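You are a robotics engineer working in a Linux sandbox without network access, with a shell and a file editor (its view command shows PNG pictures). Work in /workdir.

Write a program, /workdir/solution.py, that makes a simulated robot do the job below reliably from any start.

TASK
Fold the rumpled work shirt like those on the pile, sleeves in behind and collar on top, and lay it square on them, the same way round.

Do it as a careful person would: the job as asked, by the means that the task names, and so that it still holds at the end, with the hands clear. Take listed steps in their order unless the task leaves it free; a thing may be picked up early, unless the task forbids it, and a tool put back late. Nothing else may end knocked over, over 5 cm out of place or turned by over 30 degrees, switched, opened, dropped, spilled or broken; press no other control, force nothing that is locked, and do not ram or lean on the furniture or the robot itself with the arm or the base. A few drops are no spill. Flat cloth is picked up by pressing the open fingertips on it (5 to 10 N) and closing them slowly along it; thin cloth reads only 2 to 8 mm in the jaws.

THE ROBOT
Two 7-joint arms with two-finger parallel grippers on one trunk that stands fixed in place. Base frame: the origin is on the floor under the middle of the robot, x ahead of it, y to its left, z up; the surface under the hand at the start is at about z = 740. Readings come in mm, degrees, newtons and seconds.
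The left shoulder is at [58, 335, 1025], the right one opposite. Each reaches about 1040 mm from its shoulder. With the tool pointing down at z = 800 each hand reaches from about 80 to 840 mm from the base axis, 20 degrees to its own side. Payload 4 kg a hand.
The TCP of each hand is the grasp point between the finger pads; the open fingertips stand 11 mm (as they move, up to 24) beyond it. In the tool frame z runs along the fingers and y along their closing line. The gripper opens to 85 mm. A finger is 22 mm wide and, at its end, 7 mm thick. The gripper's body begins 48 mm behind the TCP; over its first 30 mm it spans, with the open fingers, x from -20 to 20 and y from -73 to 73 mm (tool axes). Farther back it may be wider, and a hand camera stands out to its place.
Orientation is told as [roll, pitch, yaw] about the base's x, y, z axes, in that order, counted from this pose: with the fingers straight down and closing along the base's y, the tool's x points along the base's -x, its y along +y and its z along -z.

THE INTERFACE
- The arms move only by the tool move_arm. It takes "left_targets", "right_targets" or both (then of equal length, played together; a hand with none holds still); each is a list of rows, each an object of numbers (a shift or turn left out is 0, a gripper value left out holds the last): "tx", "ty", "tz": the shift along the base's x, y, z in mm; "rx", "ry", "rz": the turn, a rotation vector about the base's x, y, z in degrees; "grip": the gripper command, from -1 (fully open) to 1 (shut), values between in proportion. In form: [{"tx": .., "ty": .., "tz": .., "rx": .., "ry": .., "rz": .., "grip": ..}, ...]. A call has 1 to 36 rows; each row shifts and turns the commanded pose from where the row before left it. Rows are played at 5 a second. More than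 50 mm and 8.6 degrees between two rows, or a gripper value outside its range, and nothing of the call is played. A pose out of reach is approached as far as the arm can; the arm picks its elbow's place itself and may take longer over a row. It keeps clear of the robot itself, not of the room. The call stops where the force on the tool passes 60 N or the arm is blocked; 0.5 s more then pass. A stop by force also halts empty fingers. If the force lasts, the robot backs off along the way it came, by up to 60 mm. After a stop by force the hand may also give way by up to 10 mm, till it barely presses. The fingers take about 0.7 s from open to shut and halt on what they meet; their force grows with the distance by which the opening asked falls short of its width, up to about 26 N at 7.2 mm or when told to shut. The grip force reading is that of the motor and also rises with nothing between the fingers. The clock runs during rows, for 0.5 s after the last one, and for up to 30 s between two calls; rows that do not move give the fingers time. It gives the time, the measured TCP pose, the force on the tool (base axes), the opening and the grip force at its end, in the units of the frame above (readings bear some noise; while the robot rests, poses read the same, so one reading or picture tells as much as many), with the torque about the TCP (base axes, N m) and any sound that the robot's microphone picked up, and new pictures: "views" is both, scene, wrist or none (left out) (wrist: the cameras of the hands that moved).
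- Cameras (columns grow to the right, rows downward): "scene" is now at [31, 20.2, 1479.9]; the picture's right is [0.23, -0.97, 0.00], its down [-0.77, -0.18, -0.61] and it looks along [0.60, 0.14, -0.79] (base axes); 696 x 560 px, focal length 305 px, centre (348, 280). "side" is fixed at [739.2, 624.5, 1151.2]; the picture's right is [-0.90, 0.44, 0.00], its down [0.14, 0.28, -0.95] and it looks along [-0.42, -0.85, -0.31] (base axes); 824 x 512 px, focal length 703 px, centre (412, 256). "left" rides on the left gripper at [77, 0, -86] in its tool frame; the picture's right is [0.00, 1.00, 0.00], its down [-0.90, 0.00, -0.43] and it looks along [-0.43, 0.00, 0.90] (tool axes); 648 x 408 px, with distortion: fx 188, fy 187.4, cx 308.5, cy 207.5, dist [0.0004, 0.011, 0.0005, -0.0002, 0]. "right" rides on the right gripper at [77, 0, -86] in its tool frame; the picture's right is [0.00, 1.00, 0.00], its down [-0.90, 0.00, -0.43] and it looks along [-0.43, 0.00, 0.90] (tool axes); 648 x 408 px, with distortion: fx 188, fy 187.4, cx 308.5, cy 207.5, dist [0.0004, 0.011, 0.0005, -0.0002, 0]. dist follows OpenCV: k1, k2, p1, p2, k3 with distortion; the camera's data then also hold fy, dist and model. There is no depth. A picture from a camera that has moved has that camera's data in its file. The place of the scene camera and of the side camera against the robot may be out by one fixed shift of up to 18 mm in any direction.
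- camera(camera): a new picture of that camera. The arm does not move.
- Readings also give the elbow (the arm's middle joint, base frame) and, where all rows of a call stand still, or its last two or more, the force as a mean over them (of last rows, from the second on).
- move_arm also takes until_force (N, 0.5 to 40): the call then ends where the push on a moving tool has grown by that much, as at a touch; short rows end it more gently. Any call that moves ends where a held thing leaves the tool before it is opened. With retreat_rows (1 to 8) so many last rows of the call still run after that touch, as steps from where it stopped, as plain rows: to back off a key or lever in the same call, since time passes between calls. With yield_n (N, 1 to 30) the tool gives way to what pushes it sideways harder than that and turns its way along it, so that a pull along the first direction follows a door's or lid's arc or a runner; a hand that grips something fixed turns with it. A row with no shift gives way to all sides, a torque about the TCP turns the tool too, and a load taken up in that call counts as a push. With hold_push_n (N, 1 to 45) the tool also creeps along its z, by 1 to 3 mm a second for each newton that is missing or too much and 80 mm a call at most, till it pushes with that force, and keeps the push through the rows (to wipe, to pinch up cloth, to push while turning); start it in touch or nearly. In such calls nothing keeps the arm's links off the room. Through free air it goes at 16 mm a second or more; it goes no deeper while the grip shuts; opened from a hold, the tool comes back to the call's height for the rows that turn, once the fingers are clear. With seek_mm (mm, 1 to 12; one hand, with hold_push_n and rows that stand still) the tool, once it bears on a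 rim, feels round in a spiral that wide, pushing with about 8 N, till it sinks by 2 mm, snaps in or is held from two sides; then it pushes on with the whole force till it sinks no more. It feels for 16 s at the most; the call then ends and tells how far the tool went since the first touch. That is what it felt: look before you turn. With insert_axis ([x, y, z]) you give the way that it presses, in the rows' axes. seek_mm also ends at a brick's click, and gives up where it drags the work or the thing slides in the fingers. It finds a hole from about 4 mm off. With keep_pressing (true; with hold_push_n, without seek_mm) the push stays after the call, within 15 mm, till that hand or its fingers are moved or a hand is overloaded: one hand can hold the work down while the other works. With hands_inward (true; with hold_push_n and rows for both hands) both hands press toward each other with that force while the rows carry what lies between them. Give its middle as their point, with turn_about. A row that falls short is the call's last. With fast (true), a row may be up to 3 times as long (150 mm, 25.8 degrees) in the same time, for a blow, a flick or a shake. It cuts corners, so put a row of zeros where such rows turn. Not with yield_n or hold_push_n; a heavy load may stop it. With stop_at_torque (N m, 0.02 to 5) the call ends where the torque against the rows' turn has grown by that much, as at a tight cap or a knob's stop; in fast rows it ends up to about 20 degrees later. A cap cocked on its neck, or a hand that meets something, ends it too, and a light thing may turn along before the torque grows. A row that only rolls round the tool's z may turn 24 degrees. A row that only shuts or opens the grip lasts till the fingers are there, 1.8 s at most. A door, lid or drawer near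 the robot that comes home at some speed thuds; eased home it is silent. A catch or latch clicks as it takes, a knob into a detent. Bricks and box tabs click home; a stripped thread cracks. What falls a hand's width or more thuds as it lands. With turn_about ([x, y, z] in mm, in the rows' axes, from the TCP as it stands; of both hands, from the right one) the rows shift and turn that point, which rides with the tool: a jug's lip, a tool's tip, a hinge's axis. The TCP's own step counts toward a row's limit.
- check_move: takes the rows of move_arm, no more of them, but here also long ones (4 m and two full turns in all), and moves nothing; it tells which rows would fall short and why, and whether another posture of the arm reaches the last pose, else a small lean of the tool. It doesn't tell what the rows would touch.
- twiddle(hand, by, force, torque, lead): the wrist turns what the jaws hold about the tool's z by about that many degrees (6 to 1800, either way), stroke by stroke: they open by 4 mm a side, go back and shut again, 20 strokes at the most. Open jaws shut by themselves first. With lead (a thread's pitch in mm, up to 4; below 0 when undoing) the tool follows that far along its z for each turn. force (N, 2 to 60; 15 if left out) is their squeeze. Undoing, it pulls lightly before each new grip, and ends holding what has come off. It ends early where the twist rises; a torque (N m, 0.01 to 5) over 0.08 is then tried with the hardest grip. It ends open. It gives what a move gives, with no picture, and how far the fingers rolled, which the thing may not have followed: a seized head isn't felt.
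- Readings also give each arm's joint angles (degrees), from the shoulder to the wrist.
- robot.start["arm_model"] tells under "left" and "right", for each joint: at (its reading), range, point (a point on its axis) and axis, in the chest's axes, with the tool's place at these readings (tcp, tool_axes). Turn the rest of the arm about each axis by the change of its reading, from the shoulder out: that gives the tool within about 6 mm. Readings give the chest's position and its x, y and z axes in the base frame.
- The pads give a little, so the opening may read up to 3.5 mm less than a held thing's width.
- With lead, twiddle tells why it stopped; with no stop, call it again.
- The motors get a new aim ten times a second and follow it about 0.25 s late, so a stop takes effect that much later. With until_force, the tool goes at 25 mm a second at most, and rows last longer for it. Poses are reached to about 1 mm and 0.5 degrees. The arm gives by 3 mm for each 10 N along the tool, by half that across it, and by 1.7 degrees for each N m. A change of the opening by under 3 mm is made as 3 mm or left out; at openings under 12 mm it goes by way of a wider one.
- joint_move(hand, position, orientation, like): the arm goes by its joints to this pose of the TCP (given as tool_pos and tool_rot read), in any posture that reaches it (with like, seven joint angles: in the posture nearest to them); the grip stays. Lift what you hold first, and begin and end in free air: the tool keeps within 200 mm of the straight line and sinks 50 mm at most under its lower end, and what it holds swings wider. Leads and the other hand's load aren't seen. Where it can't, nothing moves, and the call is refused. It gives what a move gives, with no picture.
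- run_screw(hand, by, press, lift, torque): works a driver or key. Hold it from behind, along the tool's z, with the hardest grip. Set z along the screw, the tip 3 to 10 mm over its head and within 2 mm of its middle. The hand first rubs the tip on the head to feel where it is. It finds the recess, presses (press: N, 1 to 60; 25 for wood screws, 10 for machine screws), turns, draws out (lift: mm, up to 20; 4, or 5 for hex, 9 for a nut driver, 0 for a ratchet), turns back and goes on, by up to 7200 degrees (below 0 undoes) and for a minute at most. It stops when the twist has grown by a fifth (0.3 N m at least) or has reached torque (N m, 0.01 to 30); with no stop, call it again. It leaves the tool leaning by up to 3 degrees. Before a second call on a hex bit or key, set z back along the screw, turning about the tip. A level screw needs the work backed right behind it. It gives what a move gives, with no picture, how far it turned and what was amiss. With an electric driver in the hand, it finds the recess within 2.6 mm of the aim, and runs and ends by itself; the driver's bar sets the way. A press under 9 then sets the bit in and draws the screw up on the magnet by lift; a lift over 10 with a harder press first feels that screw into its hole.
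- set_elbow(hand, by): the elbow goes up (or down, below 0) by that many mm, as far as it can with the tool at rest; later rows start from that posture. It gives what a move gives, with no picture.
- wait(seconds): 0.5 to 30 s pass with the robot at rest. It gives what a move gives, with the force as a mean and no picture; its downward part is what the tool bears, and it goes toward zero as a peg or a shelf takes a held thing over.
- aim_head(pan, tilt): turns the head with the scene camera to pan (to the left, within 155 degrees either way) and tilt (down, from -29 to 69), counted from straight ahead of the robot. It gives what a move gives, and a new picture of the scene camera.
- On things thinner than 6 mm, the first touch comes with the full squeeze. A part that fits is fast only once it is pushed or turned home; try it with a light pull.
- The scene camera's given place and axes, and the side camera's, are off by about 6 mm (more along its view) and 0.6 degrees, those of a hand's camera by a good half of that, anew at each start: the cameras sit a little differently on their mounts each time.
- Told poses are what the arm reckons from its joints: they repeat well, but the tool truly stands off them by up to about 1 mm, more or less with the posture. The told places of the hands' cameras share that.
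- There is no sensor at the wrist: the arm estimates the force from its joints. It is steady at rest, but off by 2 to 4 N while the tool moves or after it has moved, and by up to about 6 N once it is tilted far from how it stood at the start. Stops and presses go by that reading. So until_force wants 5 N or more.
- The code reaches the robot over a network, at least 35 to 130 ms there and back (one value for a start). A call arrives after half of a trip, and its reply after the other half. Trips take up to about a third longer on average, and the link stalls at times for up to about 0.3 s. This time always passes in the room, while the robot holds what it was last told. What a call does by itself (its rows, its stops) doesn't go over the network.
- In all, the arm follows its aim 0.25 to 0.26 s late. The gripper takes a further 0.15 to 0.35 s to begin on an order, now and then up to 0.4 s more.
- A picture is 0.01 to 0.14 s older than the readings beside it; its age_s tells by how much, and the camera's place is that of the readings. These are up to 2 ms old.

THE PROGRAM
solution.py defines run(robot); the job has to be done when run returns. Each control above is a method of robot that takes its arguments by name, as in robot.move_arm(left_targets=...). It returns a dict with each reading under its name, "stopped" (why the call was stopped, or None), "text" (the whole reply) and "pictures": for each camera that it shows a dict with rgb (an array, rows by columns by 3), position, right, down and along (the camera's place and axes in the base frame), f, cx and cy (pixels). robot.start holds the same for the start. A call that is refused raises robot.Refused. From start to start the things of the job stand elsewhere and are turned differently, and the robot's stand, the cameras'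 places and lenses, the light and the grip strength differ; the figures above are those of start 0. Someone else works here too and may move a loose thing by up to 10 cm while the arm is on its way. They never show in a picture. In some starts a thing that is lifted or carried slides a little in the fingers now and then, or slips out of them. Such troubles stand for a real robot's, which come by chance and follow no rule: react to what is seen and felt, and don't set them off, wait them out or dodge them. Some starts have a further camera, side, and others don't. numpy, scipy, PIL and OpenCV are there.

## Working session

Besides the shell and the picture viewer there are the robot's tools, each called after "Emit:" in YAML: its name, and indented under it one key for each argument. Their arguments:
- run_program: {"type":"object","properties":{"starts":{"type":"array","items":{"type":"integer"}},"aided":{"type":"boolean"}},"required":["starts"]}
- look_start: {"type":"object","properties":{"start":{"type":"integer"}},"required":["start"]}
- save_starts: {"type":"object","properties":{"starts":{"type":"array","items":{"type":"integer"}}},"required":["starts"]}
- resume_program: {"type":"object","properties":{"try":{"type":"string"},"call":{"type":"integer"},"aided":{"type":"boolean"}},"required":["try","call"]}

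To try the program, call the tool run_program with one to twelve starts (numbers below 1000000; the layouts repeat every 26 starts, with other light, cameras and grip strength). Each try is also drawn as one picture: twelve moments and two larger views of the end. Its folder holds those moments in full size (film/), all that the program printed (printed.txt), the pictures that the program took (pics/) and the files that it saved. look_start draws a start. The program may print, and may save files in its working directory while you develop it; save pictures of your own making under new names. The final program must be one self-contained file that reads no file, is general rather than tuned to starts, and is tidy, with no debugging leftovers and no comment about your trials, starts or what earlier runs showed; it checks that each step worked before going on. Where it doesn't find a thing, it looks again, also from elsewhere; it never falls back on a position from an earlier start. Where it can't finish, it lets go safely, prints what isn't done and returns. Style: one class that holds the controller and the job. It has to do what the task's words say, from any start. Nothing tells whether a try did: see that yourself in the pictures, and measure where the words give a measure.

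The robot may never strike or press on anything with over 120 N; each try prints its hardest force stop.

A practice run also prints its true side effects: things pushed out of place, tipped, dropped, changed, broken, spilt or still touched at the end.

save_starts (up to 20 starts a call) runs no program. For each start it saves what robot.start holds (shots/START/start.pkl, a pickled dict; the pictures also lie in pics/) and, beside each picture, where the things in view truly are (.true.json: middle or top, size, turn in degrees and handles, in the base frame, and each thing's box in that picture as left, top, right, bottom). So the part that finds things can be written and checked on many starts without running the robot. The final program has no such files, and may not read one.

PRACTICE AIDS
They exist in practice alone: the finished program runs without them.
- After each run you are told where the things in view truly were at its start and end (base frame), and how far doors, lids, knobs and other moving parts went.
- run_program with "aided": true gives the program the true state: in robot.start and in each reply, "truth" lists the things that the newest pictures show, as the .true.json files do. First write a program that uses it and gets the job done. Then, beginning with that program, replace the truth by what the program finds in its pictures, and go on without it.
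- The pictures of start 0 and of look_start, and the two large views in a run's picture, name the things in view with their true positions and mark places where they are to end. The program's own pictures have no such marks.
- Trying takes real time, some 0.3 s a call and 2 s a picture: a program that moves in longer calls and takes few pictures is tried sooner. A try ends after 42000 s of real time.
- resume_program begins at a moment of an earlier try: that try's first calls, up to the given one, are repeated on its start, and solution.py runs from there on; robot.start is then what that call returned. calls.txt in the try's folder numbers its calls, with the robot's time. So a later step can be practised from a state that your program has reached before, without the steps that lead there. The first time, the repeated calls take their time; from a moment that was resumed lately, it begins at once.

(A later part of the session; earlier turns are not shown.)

View /workdir/view/h.png

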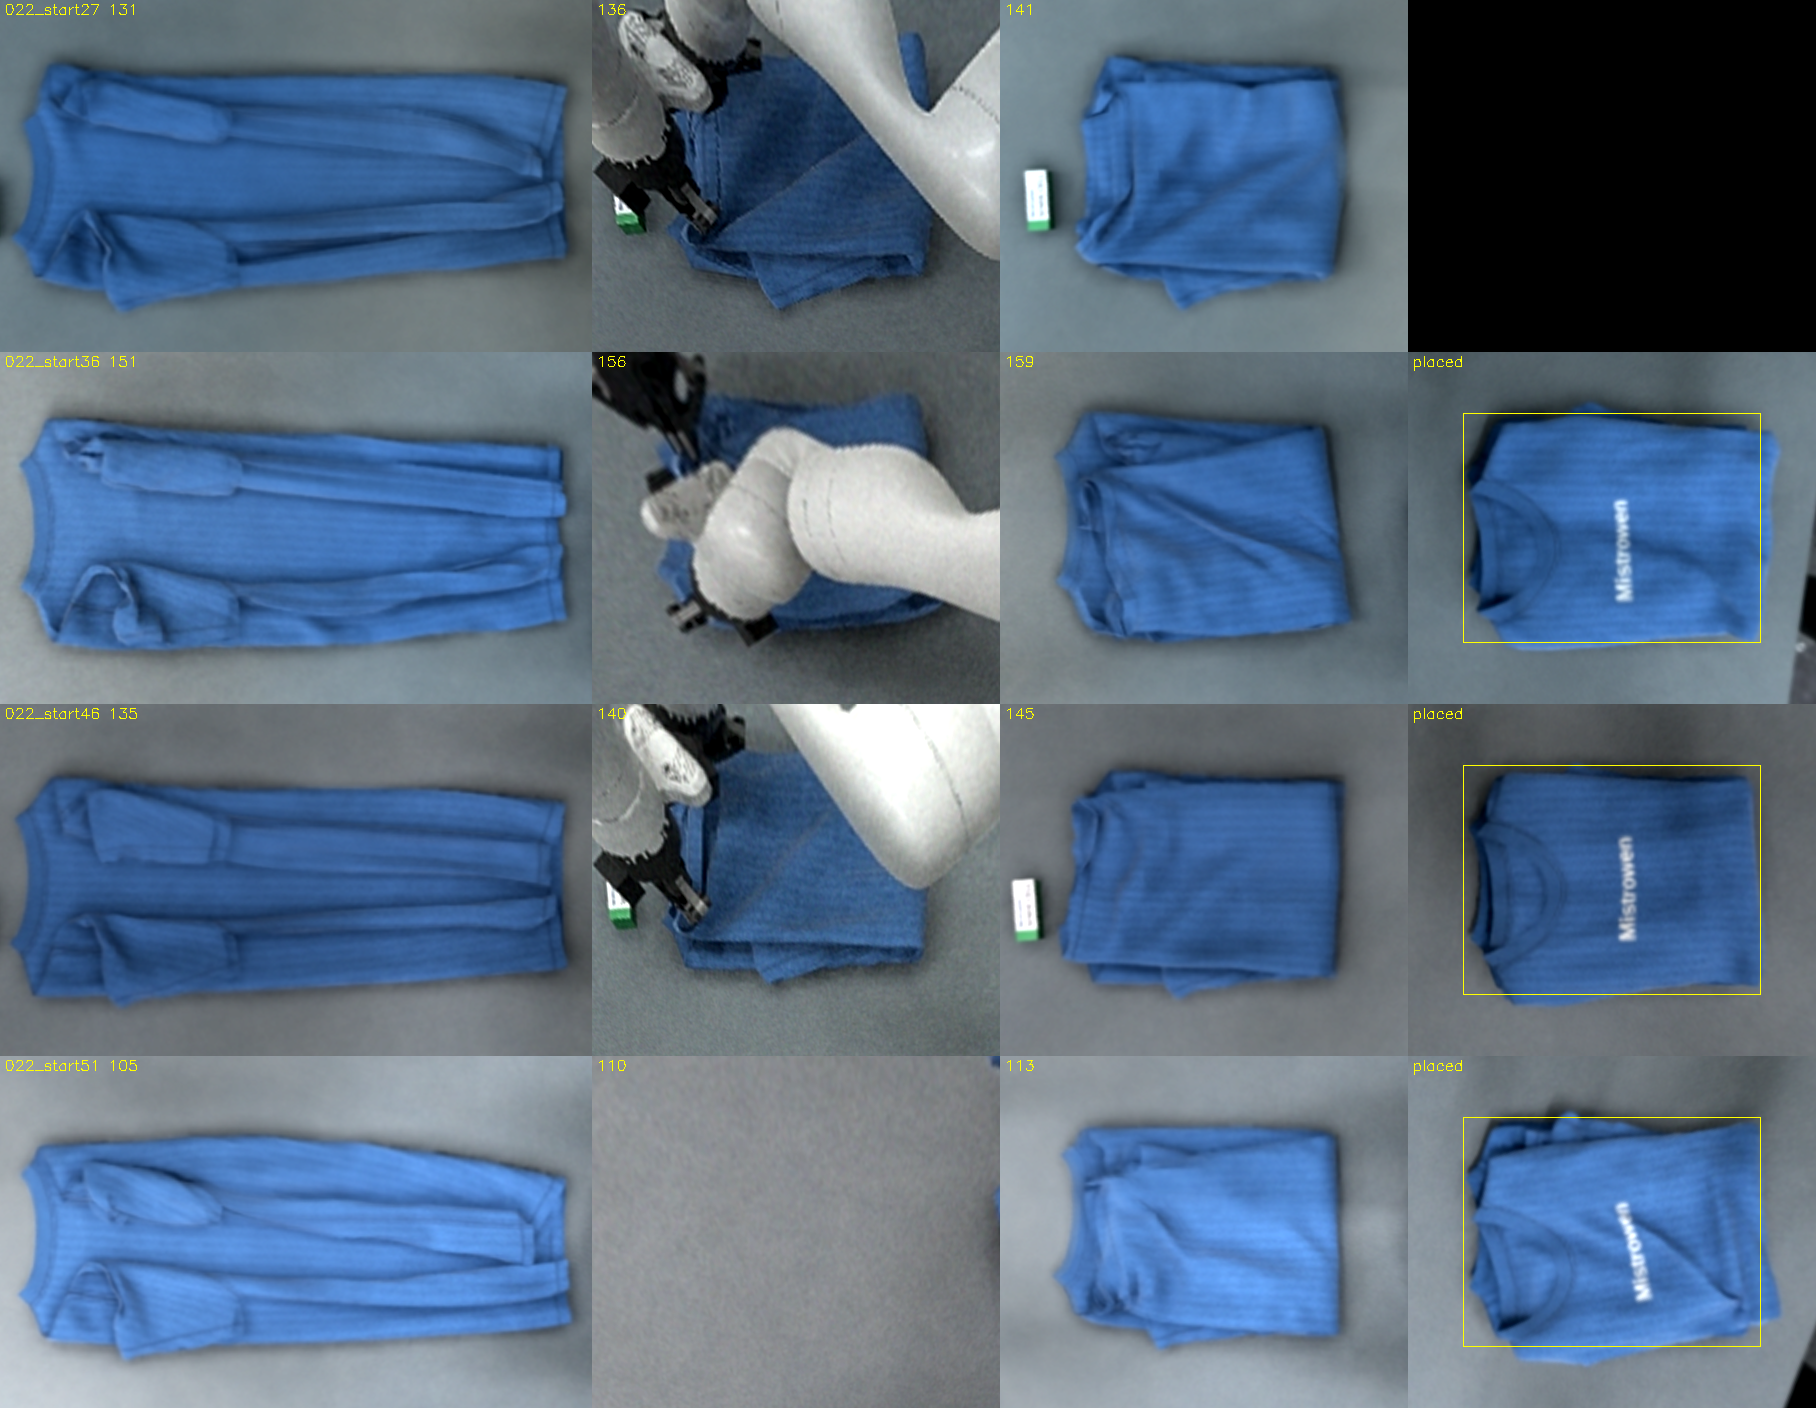

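```bash
cd /workdir && wc -l src/base.py && sed -n 1,420p src/base.py
```

```text
1177 src/base.py
"""Spread out a rumpled T-shirt, fold it like those on the pile and lay it on them."""
import re

import cv2
import numpy as np
from scipy.optimize import minimize
from scipy.spatial.transform import Rotation

HANDS = ("left", "right")
SHOULDER = {"left": np.array([58.0, 335.0, 1025.0]), "right": np.array([58.0, -335.0, 1025.0])}
UPPER_ARM, FOREARM, WRIST_TO_TIPS, TCP_TO_TIPS, CAMERA_OUT = 421.0, 314.0, 332.0, 22.0, 77.0
TABLE, TABLE_DEPTH, PILE_TOP = 740.0, 720.0, 779.0
UP = np.array([0.0, 0.0, 1.0])
LEANS = np.radians(np.arange(-40, 121))

# Top view of the table: rows run toward the robot, columns to its right.
CELL, X_MAX, Y_MAX = 2.0, 1140.0, 1100.0
MAP_X, MAP_Y = np.meshgrid(np.arange(X_MAX, 100, -CELL), np.arange(Y_MAX, -Y_MAX, -CELL), indexing="ij")

# Half outlines in mm (across, toward the collar): the shirt from its hem, a folded one from its middle.
SHIRT = np.array([(0, 0), (240, 0), (240, 400), (292, 395), (365, 525), (207, 600), (88, 645), (75, 660),
                  (40, 644), (0, 640)], float)
FOLDED = np.array([(0, -179), (115, -176), (134, -165), (138, 140), (88, 165), (75, 180), (40, 166), (0, 163)], float)
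FOLD, FOLDED_LENGTH = 140.0, 364.0  # half the width of a folded shirt, and its length
SIDE_FOLD = np.array([136.0, 128.0])  # the sides are folded deeper at shoulder and hem, as they open when hung
GROWTH = 19.0  # a folded shirt gets this much longer by being hung from its fold
PRINT = np.array([0.0, 4.0])  # where the print lies on a folded shirt
TOLERANCE = 25.0
SHOULDER_HOLD = np.array([262.0, 574.0])  # where the sleeve's upper edge is in line with the side seam
HEAP_PINCH = {"width": 56.0, "scoop": 8.0, "descent": (170, 80, 50, 25, 10)}
RIGHT, LEFT, NEAR = 1e5 * np.array([(-0.2, -1.0), (-0.2, 1.0), (-1.0, 0.4)])  # points far off that way
ATTEMPTS, MOST_LAYS = 4, 18

BLUE = 0.33  # cloth is at least this much bluer than the table
ONE_LAYER, TWO_LAYERS, ALL_LAYERS = 1.1, 2.0, 5.0  # the least that the jaws read with so much cloth in them
NEAREST_HANG = 240.0  # hanging cloth stays this far ahead of the robot's middle


class Setback(Exception):
    """A step did not work out."""


class Slip(Setback):
    """A hand that should hold cloth is empty."""


def unit(v):
    return np.asarray(v, float) / (np.linalg.norm(v) + 1e-9)


def heading(v):
    return float(np.degrees(np.arctan2(v[1], v[0])))


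def toward(degrees):
    return np.array([np.cos(np.radians(degrees)), np.sin(np.radians(degrees))])


def wrap(degrees, period=360.0):
    return (degrees + period / 2) % period - period / 2


def above(xy, height):
    return np.array([xy[0], xy[1], TABLE + height])


def whole(half):
    """The closed outline that has this right half."""
    return np.vstack([half, half[-2::-1] * [-1, 1]])


def sample(line, step=10.0):
    """Evenly spaced points of a counter-clockwise line, and their outward normals."""
    points, normals = [], []
    for a, b in zip(line[:-1], line[1:]):
        count = max(1, int(round(np.linalg.norm(b - a) / step)))
        points += [a + (b - a) * (i + 0.5) / count for i in range(count)]
        normals += [unit([b[1] - a[1], a[0] - b[0]])] * count
    return np.array(points), np.array(normals)


def to_cell(xy):
    xy = np.asarray(xy, float)
    return np.stack([Y_MAX - xy[..., 1], X_MAX - xy[..., 0]], -1) / CELL


def to_xy(cell):
    cell = np.asarray(cell, float)
    return np.stack([X_MAX - cell[..., 1] * CELL, Y_MAX - cell[..., 0] * CELL], -1)


def region(polygon, grow=0.0):
    """The map cells inside a polygon, or within `grow` mm of it."""
    mask = np.zeros(MAP_X.shape, np.uint8)
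    corners = [np.round(to_cell(polygon)).astype(np.int32)]
    cv2.fillPoly(mask, corners, 1)
    if grow:
        cv2.polylines(mask, corners, True, 1, int(2 * grow / CELL))
    return mask > 0


def outlines(mask, least_area):
    """The outer outlines of a mask's patches in the base frame, largest first."""
    mask = cv2.morphologyEx(mask.astype(np.uint8), cv2.MORPH_OPEN, np.ones((3, 3), np.uint8))
    found = cv2.findContours(mask, cv2.RETR_EXTERNAL, cv2.CHAIN_APPROX_NONE)[0]
    found = sorted(found, key=cv2.contourArea, reverse=True)
    return [to_xy(c[:, 0]) for c in found if cv2.contourArea(c) * CELL ** 2 >= least_area]


def centre(outline):
    moments = cv2.moments(np.float32(outline))
    return np.array([moments["m10"], moments["m01"]]) / moments["m00"]


def depth_map(outline):
    """For each map cell, how far it lies inside the outline (negative outside)."""
    inside = region(outline).astype(np.uint8)
    return CELL * (cv2.distanceTransform(inside, cv2.DIST_L2, 5) - cv2.distanceTransform(1 - inside, cv2.DIST_L2, 5))


def lookup(image, xy):
    cells = to_cell(xy).astype(np.float32).reshape(-1, np.shape(xy)[-2], 2)
    values = cv2.remap(image, cells, None, cv2.INTER_LINEAR, borderMode=cv2.BORDER_REPLICATE)
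    return values.reshape(np.shape(xy)[:-1])


def place(pose, points):
    """Pattern points on the table; a pose is (x, y, heading of the collar)."""
    along = toward(pose[2])
    return np.asarray(pose[:2]) + np.asarray(points, float) @ np.array([[along[1], -along[0]], along])


def unplace(pose, points):
    along = toward(pose[2])
    return (np.asarray(points, float) - pose[:2]) @ np.array([[along[1], -along[0]], along]).T


def misfit(depth, inner, outer, cap):
    """How badly points 6 mm inside and outside a pattern's edge agree with a depth map."""
    error = (np.abs(lookup(depth, inner) - 6) + np.abs(lookup(depth, outer) + 6)) / 2
    return np.minimum(error, cap).mean(-1)


def refine(depth, edge, pose, cap=15.0):
    """The pose near the given one at which a pattern's edge fits best, and its misfit."""
    inner, outer = edge[0] - 6 * edge[1], edge[0] + 6 * edge[1]
    middle = edge[0].mean(0)
    start = np.append(place(pose, middle), pose[2])
    best = minimize(lambda p: misfit(depth, place(p, inner - middle), place(p, outer - middle), cap), start,
                    method="Nelder-Mead", options={"initial_simplex": start + np.vstack([np.zeros(3), np.diag([8, 8, 3])]),
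                                                   "xatol": 0.2, "fatol": 0.01})
    return np.append(place(best.x, -middle), best.x[2]), float(best.fun)


def search(depth, outline, edge, anchor, headings):
    """The best pose of a pattern's edge with its anchor point somewhere on the outline."""
    spots = outline[::5, None]
    tried = []
    for angle in headings:
        inner, outer = (place((0, 0, angle), edge[0] + side * edge[1] - anchor) for side in (-6, 6))
        cost = misfit(depth, spots + inner, spots + outer, 80.0)
        tried.append((cost.min(), angle, spots[cost.argmin(), 0] - place((0, 0, angle), anchor)))
    tried.sort(key=lambda entry: entry[0])
    return min((refine(depth, edge, (*origin, angle), 80.0) for _, angle, origin in tried[:4]), key=lambda fit: fit[1])


def project(picture, points):
    """Pixel places of base-frame points, and whether each lies well in front of the camera."""
    rays = (points - picture["position"]).astype(np.float32)
    ahead = rays @ np.float32(picture["along"])
    seen = ahead > 0.45 * np.linalg.norm(rays, axis=-1)
    ahead = np.maximum(ahead, 1.0)
    x, y = rays @ np.float32(picture["right"]) / ahead, rays @ np.float32(picture["down"]) / ahead
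    x, y = np.clip(x, -3, 3), np.clip(y, -3, 3)
    k1, k2, p1, p2, k3 = picture.get("dist", np.zeros(5))
    r2 = x * x + y * y
    radial = 1 + r2 * (k1 + r2 * (k2 + r2 * k3))
    u = picture["cx"] + picture["f"] * (x * radial + 2 * p1 * x * y + p2 * (r2 + 2 * x * x))
    v = picture["cy"] + picture.get("fy", picture["f"]) * (y * radial + p1 * (r2 + 2 * y * y) + 2 * p2 * x * y)
    return u.astype(np.float32), v.astype(np.float32), seen


def table_tint(tints):
    """The typical value among those near to grey, which is the table in this camera's colour cast."""
    tint = 0.05
    for reach in (0.3, 0.2):
        near = tints[np.abs(tints - tint) < reach]
        tint = np.median(near) if len(near) else tint
    return tint


def top_view(pictures, height):
    """Hand-camera pictures merged on a level plane: colours, and how much bluer than the table they are."""
    points = np.dstack([MAP_X, MAP_Y, np.full_like(MAP_X, height)])
    total = np.zeros(MAP_X.shape + (4,), np.float32)
    weights = np.full(MAP_X.shape, 1e-12, np.float32)
    for picture in pictures:
        u, v, seen = project(picture, points)
        clear_rows = picture["cy"] + 0.13 * picture["f"]  # the gripper fills the rows below
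        margin = np.minimum(np.minimum(u, picture["rgb"].shape[1] - 1 - u), np.minimum(v, clear_rows - v))
        nearness = 2e5 / ((points - picture["position"]) ** 2).sum(-1)
        weight = (np.clip(margin / 15, 0, 1) * seen * nearness ** 4).astype(np.float32)
        smooth = cv2.GaussianBlur(picture["rgb"].astype(np.float32), (0, 0), 0.7)
        colours = cv2.remap(smooth, u, v, cv2.INTER_LINEAR)
        blue = np.log((colours[..., 2] + 6) / (colours[..., 0] + 6))
        blue -= table_tint(blue[(weight > 0.004) & (MAP_X > 380) & (MAP_X < 900)])
        total += weight[..., None] * np.dstack([colours, blue])
        weights += weight
    total /= weights[..., None]
    return total[..., :3], total[..., 3]


def least_lean(hand, tip, outward, duck=0.0):
    """The least lean of the fingers toward `outward` (degrees) with which the arm reaches `tip`, or None.

    With `duck` (up to 1) the hand leans more, which keeps its wrist from under the other arm.
    """
    wanted = duck * np.clip((np.linalg.norm((tip - SHOULDER[hand])[:2]) - 400) / 10, 0, 40)
    leans = LEANS[np.argsort(np.abs(LEANS - np.radians(wanted)), kind="stable")]
    fingers = np.column_stack([np.outer(np.sin(leans), outward), -np.cos(leans)])
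    wrist = tip - WRIST_TO_TIPS * fingers - SHOULDER[hand]
    reach = np.linalg.norm(wrist, axis=1)
    level = np.copysign(np.hypot(wrist[:, 0], wrist[:, 1]) + 1e-6, wrist[:, :2] @ (tip - SHOULDER[hand])[:2])
    bend = np.arccos(np.clip((reach ** 2 + FOREARM ** 2 - UPPER_ARM ** 2) / (2 * reach * FOREARM), -1, 1))
    rise = np.arctan2(wrist[:, 2], level) - bend
    forearm = np.column_stack([wrist[:, :2] * (np.cos(rise) / level)[:, None], np.sin(rise)])
    fits = (reach < 718) & (reach > 275) & ((forearm * fingers).sum(1) > -0.25) & (rise - leans > -1.24)
    return float(np.degrees(leans[fits.argmax()])) if fits.any() else None


def leaning(outward, degrees):
    return Rotation.from_rotvec(np.array([outward[1], -outward[0], 0.0]) * degrees, degrees=True)


def attitude(hand, tip, yaw, duck=0.0):
    """The hand's orientation at `tip`: turned by `yaw`, and as upright as its reach allows."""
    offset = tip - SHOULDER[hand]
    outward = unit(offset[:2])
    lean = least_lean(hand, tip, outward, duck)
    if lean is None:
        lean = np.degrees(np.arctan2(np.linalg.norm(offset[:2]), -offset[2]))
    return leaning(outward, lean) * Rotation.from_euler("z", yaw, degrees=True)


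def reaching(hand, tip, orientation):
    """The orientation, leaned outward as far as it takes for the arm to reach `tip`."""
    offset = tip - SHOULDER[hand]
    leaned = (leaning(unit(offset[:2]), lean) * orientation for lean in range(60))
    return next((turn for turn in leaned if np.linalg.norm(offset + WRIST_TO_TIPS * turn.apply(UP)) < 722), orientation)


def yaw_for(hand, xy, closing):
    """Of the two yaws that close the fingers along `closing`, the one with the camera on the outer side."""
    neutral = heading(np.asarray(xy[:2]) - SHOULDER[hand][:2]) + 180
    return neutral + wrap(closing - 90 - neutral, 180)


def opening(width):
    return float(np.clip(1 - width / 42.5, -1, 1))


def retraction(width):
    """How far the fingertips stand back from the fingertip point at this opening."""
    return 55.15 - np.sqrt(57.15 ** 2 - (width / 2 - 5.5) ** 2)


class View:
    """The shirt as seen from above."""

    def __init__(self, colours, blue, outline):
        self.colours, self.blue, self.outline = colours, blue, outline
        self.depth = depth_map(outline)

    def nearest(self, xy):
        return self.outline[np.linalg.norm(self.outline - xy, axis=1).argmin()]

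    def farthest(self, direction):
        return self.outline[(self.outline @ direction).argmax()]

    def normal(self, xy):
        """The way out of the cloth at a point of the outline."""
        ring = np.array([toward(angle) for angle in range(0, 360, 10)])
        return -unit((np.clip(lookup(self.depth, xy + 35 * ring), -4, 4)[:, None] * ring).sum(0))

    def rim(self, xy, give=35.0, inset=13.0):
        """Where and how to pinch the rim nearest to a point: (place, closing heading, its leeway)."""
        point = self.nearest(xy)
        normal = self.normal(point)
        return point - inset * normal, heading(normal), give

    def follow(self, before, pose, guess, up_to=np.inf):
        """The new pose of what lay at `pose` in an earlier view, by its outline left of `up_to` mm across."""
        points, normals = sample(unplace(pose, before.outline[::8]))
        unchanged = points[:, 0] < up_to
        return refine(self.depth, (points[unchanged], normals[unchanged]), guess)[0]

    def lettering(self):
        """The places of the white print on the chest."""
        inside = self.depth > 10
        if not inside.any():
            return np.zeros((0, 2))
        red = self.colours[..., 0]
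        white = inside & (red > 1.55 * np.median(red[inside])) & (self.blue < 0.6 * np.median(self.blue[inside]))
        return np.column_stack([MAP_X[white], MAP_Y[white]])

    def face_up(self, pose):
        return (np.linalg.norm(self.lettering() - place(pose, (0, 470)), axis=1) < 130).sum() > 40

    def side(self, sign):
        """Pose and misfit of the shirt's side seam, sleeve and shoulder: +1 right of the collar, -1 left of it."""
        points, normals = sample(np.vstack([(210, 0), SHIRT[1:]]))
        return search(self.depth, self.outline, (points * [sign, 1], normals * [sign, 1]),
                      np.array([240.0 * sign, 300.0]), range(0, 360, 6))

    def frame(self, guess, half_width):
        """Pose on the line from the hem's middle to the collar, hem corners, neck, and the collar's misfit."""
        points, normals = sample(whole(SHIRT), 6.0)
        top = (points[:, 1] > 500) & (np.abs(points[:, 0]) < min(half_width, 200))
        collar, cost = min((refine(self.depth, (points[top], normals[top]), np.append(place(guess, shift), guess[2]))
                            for shift in ((0, 0), (-25, 0), (25, 0), (0, -25))), key=lambda fit: fit[1])
        corners = {sign: self.farthest(place((0, 0, guess[2]), (sign, -1.3))) for sign in (1, -1)}
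        hem, neck = (corners[1] + corners[-1]) / 2, place(collar, SHIRT[-1])
        return np.append(hem, heading(neck - hem)), corners, np.append(neck, collar[2]), cost

    def hem_corner(self, pose, sign):
        expected = place(pose, (240 * sign, 0))
        near = self.outline[np.linalg.norm(self.outline - expected, axis=1) < 110]
        return near[(near @ place((0, 0, pose[2]), (0.7 * sign, -1))).argmax()] if len(near) else self.nearest(expected)

    def package(self, guess):
        """The pose of the folded shirt: in the middle of its fold, heading between its sides."""
        fold = self.ends(guess, 0)[0]
        middles = [place(guess, (self.edges(guess, fold + along).mean(), fold + along)) for along in range(40, 261, 20)]
        direction = np.polyfit(np.arange(len(middles)), middles, 1)[0]
        pose = np.append(np.mean(middles, axis=0), heading(direction))
        return np.append(place(pose, (0, np.mean([self.ends(pose, across)[0] for across in (-90, 0, 90)]))), pose[2])

    def length(self, pose):
        """From the fold of the folded shirt to the tips of its collar."""
        return max(self.ends(pose, across)[1] for across in range(-90, 91, 15))

    def edges(self, pose, along):
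        """The outline's left and right end, across the shirt, at this distance from the hem."""
        points = unplace(pose, self.outline)
        across = points[np.abs(points[:, 1] - along) < 6, 0]
        return np.array([across.min(), across.max()]) if len(across) else np.zeros(2)

    def ends(self, pose, across):
        """The outline's lower and upper end, along the shirt, at this distance from its middle line."""
        points = unplace(pose, self.outline)
        along = points[np.abs(points[:, 0] - across) < 6, 1]
        return np.array([along.min(), along.max()]) if len(along) else np.zeros(2)

    def creases(self, pose, half_width, start, end):
        """The share of a panel of the shirt that shows the dark lines of creases."""
        panel = region(place(pose, [(-half_width, start), (half_width, start), (half_width, end), (-half_width, end)]))
        shade = cv2.GaussianBlur(np.log(self.colours[..., 2] + 6), (0, 0), 1.5)
        dark = cv2.morphologyEx(shade, cv2.MORPH_BLACKHAT, np.ones((11, 11), np.uint8)) > 0.07
        return float(dark[panel & (self.depth > 12)].sum() / panel.sum())


class ShirtFolder:
    def __init__(self, robot):
        self.robot = robot
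        self.state = dict(robot.start)
        self.yaw = {hand: 180.0 for hand in HANDS}
        self.duck = {hand: 0.0 for hand in HANDS}
        self.holding = set()
        self.edge = 230.0
        self.middle, self.axis, self.room, self.left_end = 0.0, 550.0, 760.0, 380.0
        self.pile = self.pile_home = None
        self.lays, self.on_pile, self.strict = 0, False, True
        self.arc = 42
        self.stops = {1: np.array([86.0, 24.0]), -1: np.array([56.0, 32.0])}
        self.bias = {hand: np.zeros(3) for hand in HANDS}

    # ---- moving ----

    def call(self, control, **arguments):
        reply = getattr(self.robot, control)(**arguments)
        self.state.update(reply)
        for hand, picture in (reply.get("pictures") or {}).items():
            if hand in HANDS:
                picture["position"] = picture["position"] - self.orientation(hand).apply(self.bias[hand])
        return reply

    def orientation(self, hand):
        return Rotation.from_euler("xyz", self.state[hand + "_tool_rot"], degrees=True)

    def tip(self, hand):
        return np.array(self.state[hand + "_tool_pos"]) - TCP_TO_TIPS * self.orientation(hand).apply(UP)

    def swivel(self, hand):
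        """By how many degrees the elbow stands turned from its highest place; positive is away from the other arm."""
        wrist = self.tip(hand) + WRIST_TO_TIPS * self.orientation(hand).apply(UP) - SHOULDER[hand]
        elbow = self.state[hand + "_elbow"] - SHOULDER[hand]
        sideways = unit(np.cross(UP, wrist))
        turn = np.degrees(np.arctan2(elbow @ sideways, elbow @ np.cross(unit(wrist), sideways)))
        return float(turn if hand == "left" else -turn)

    def play(self, poses, fast=False, views="none", resumed=0):
        """Take the hands through equally long lists of (fingertip point, orientation, grip or None)."""
        most_mm, most_degrees = (100.0, 20.0) if fast else (49.5, 8.5)
        steps, stages = {hand: [] for hand in poses}, []
        last = {hand: (np.array(self.state[hand + "_tool_pos"]), self.orientation(hand)) for hand in poses}
        for number, stage in enumerate(zip(*poses.values())):
            changes = {}
            for hand, (tip, orientation, grip) in zip(poses, stage):
                orientation = reaching(hand, tip, orientation)
                tcp = tip + TCP_TO_TIPS * orientation.apply(UP)
                changes[hand] = (tcp - last[hand][0], (orientation * last[hand][1].inv()).as_rotvec(degrees=True), grip)
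                last[hand] = (tcp, orientation)
            count = 1 + int(max(max(np.linalg.norm(shift) / most_mm, np.linalg.norm(turn) / most_degrees)
                                for shift, turn, _ in changes.values()))
            stages += [number] * count
            for hand, (shift, turn, grip) in changes.items():
                row = dict(zip(("tx", "ty", "tz", "rx", "ry", "rz"), (np.append(shift, turn) / count).tolist()))
                steps[hand] += [row if grip is None else dict(row, grip=grip)] * count
        for first in range(0, len(stages), 36):
            reply = self.call("move_arm", fast=fast, views=views if first + 36 >= len(stages) else "none",
```

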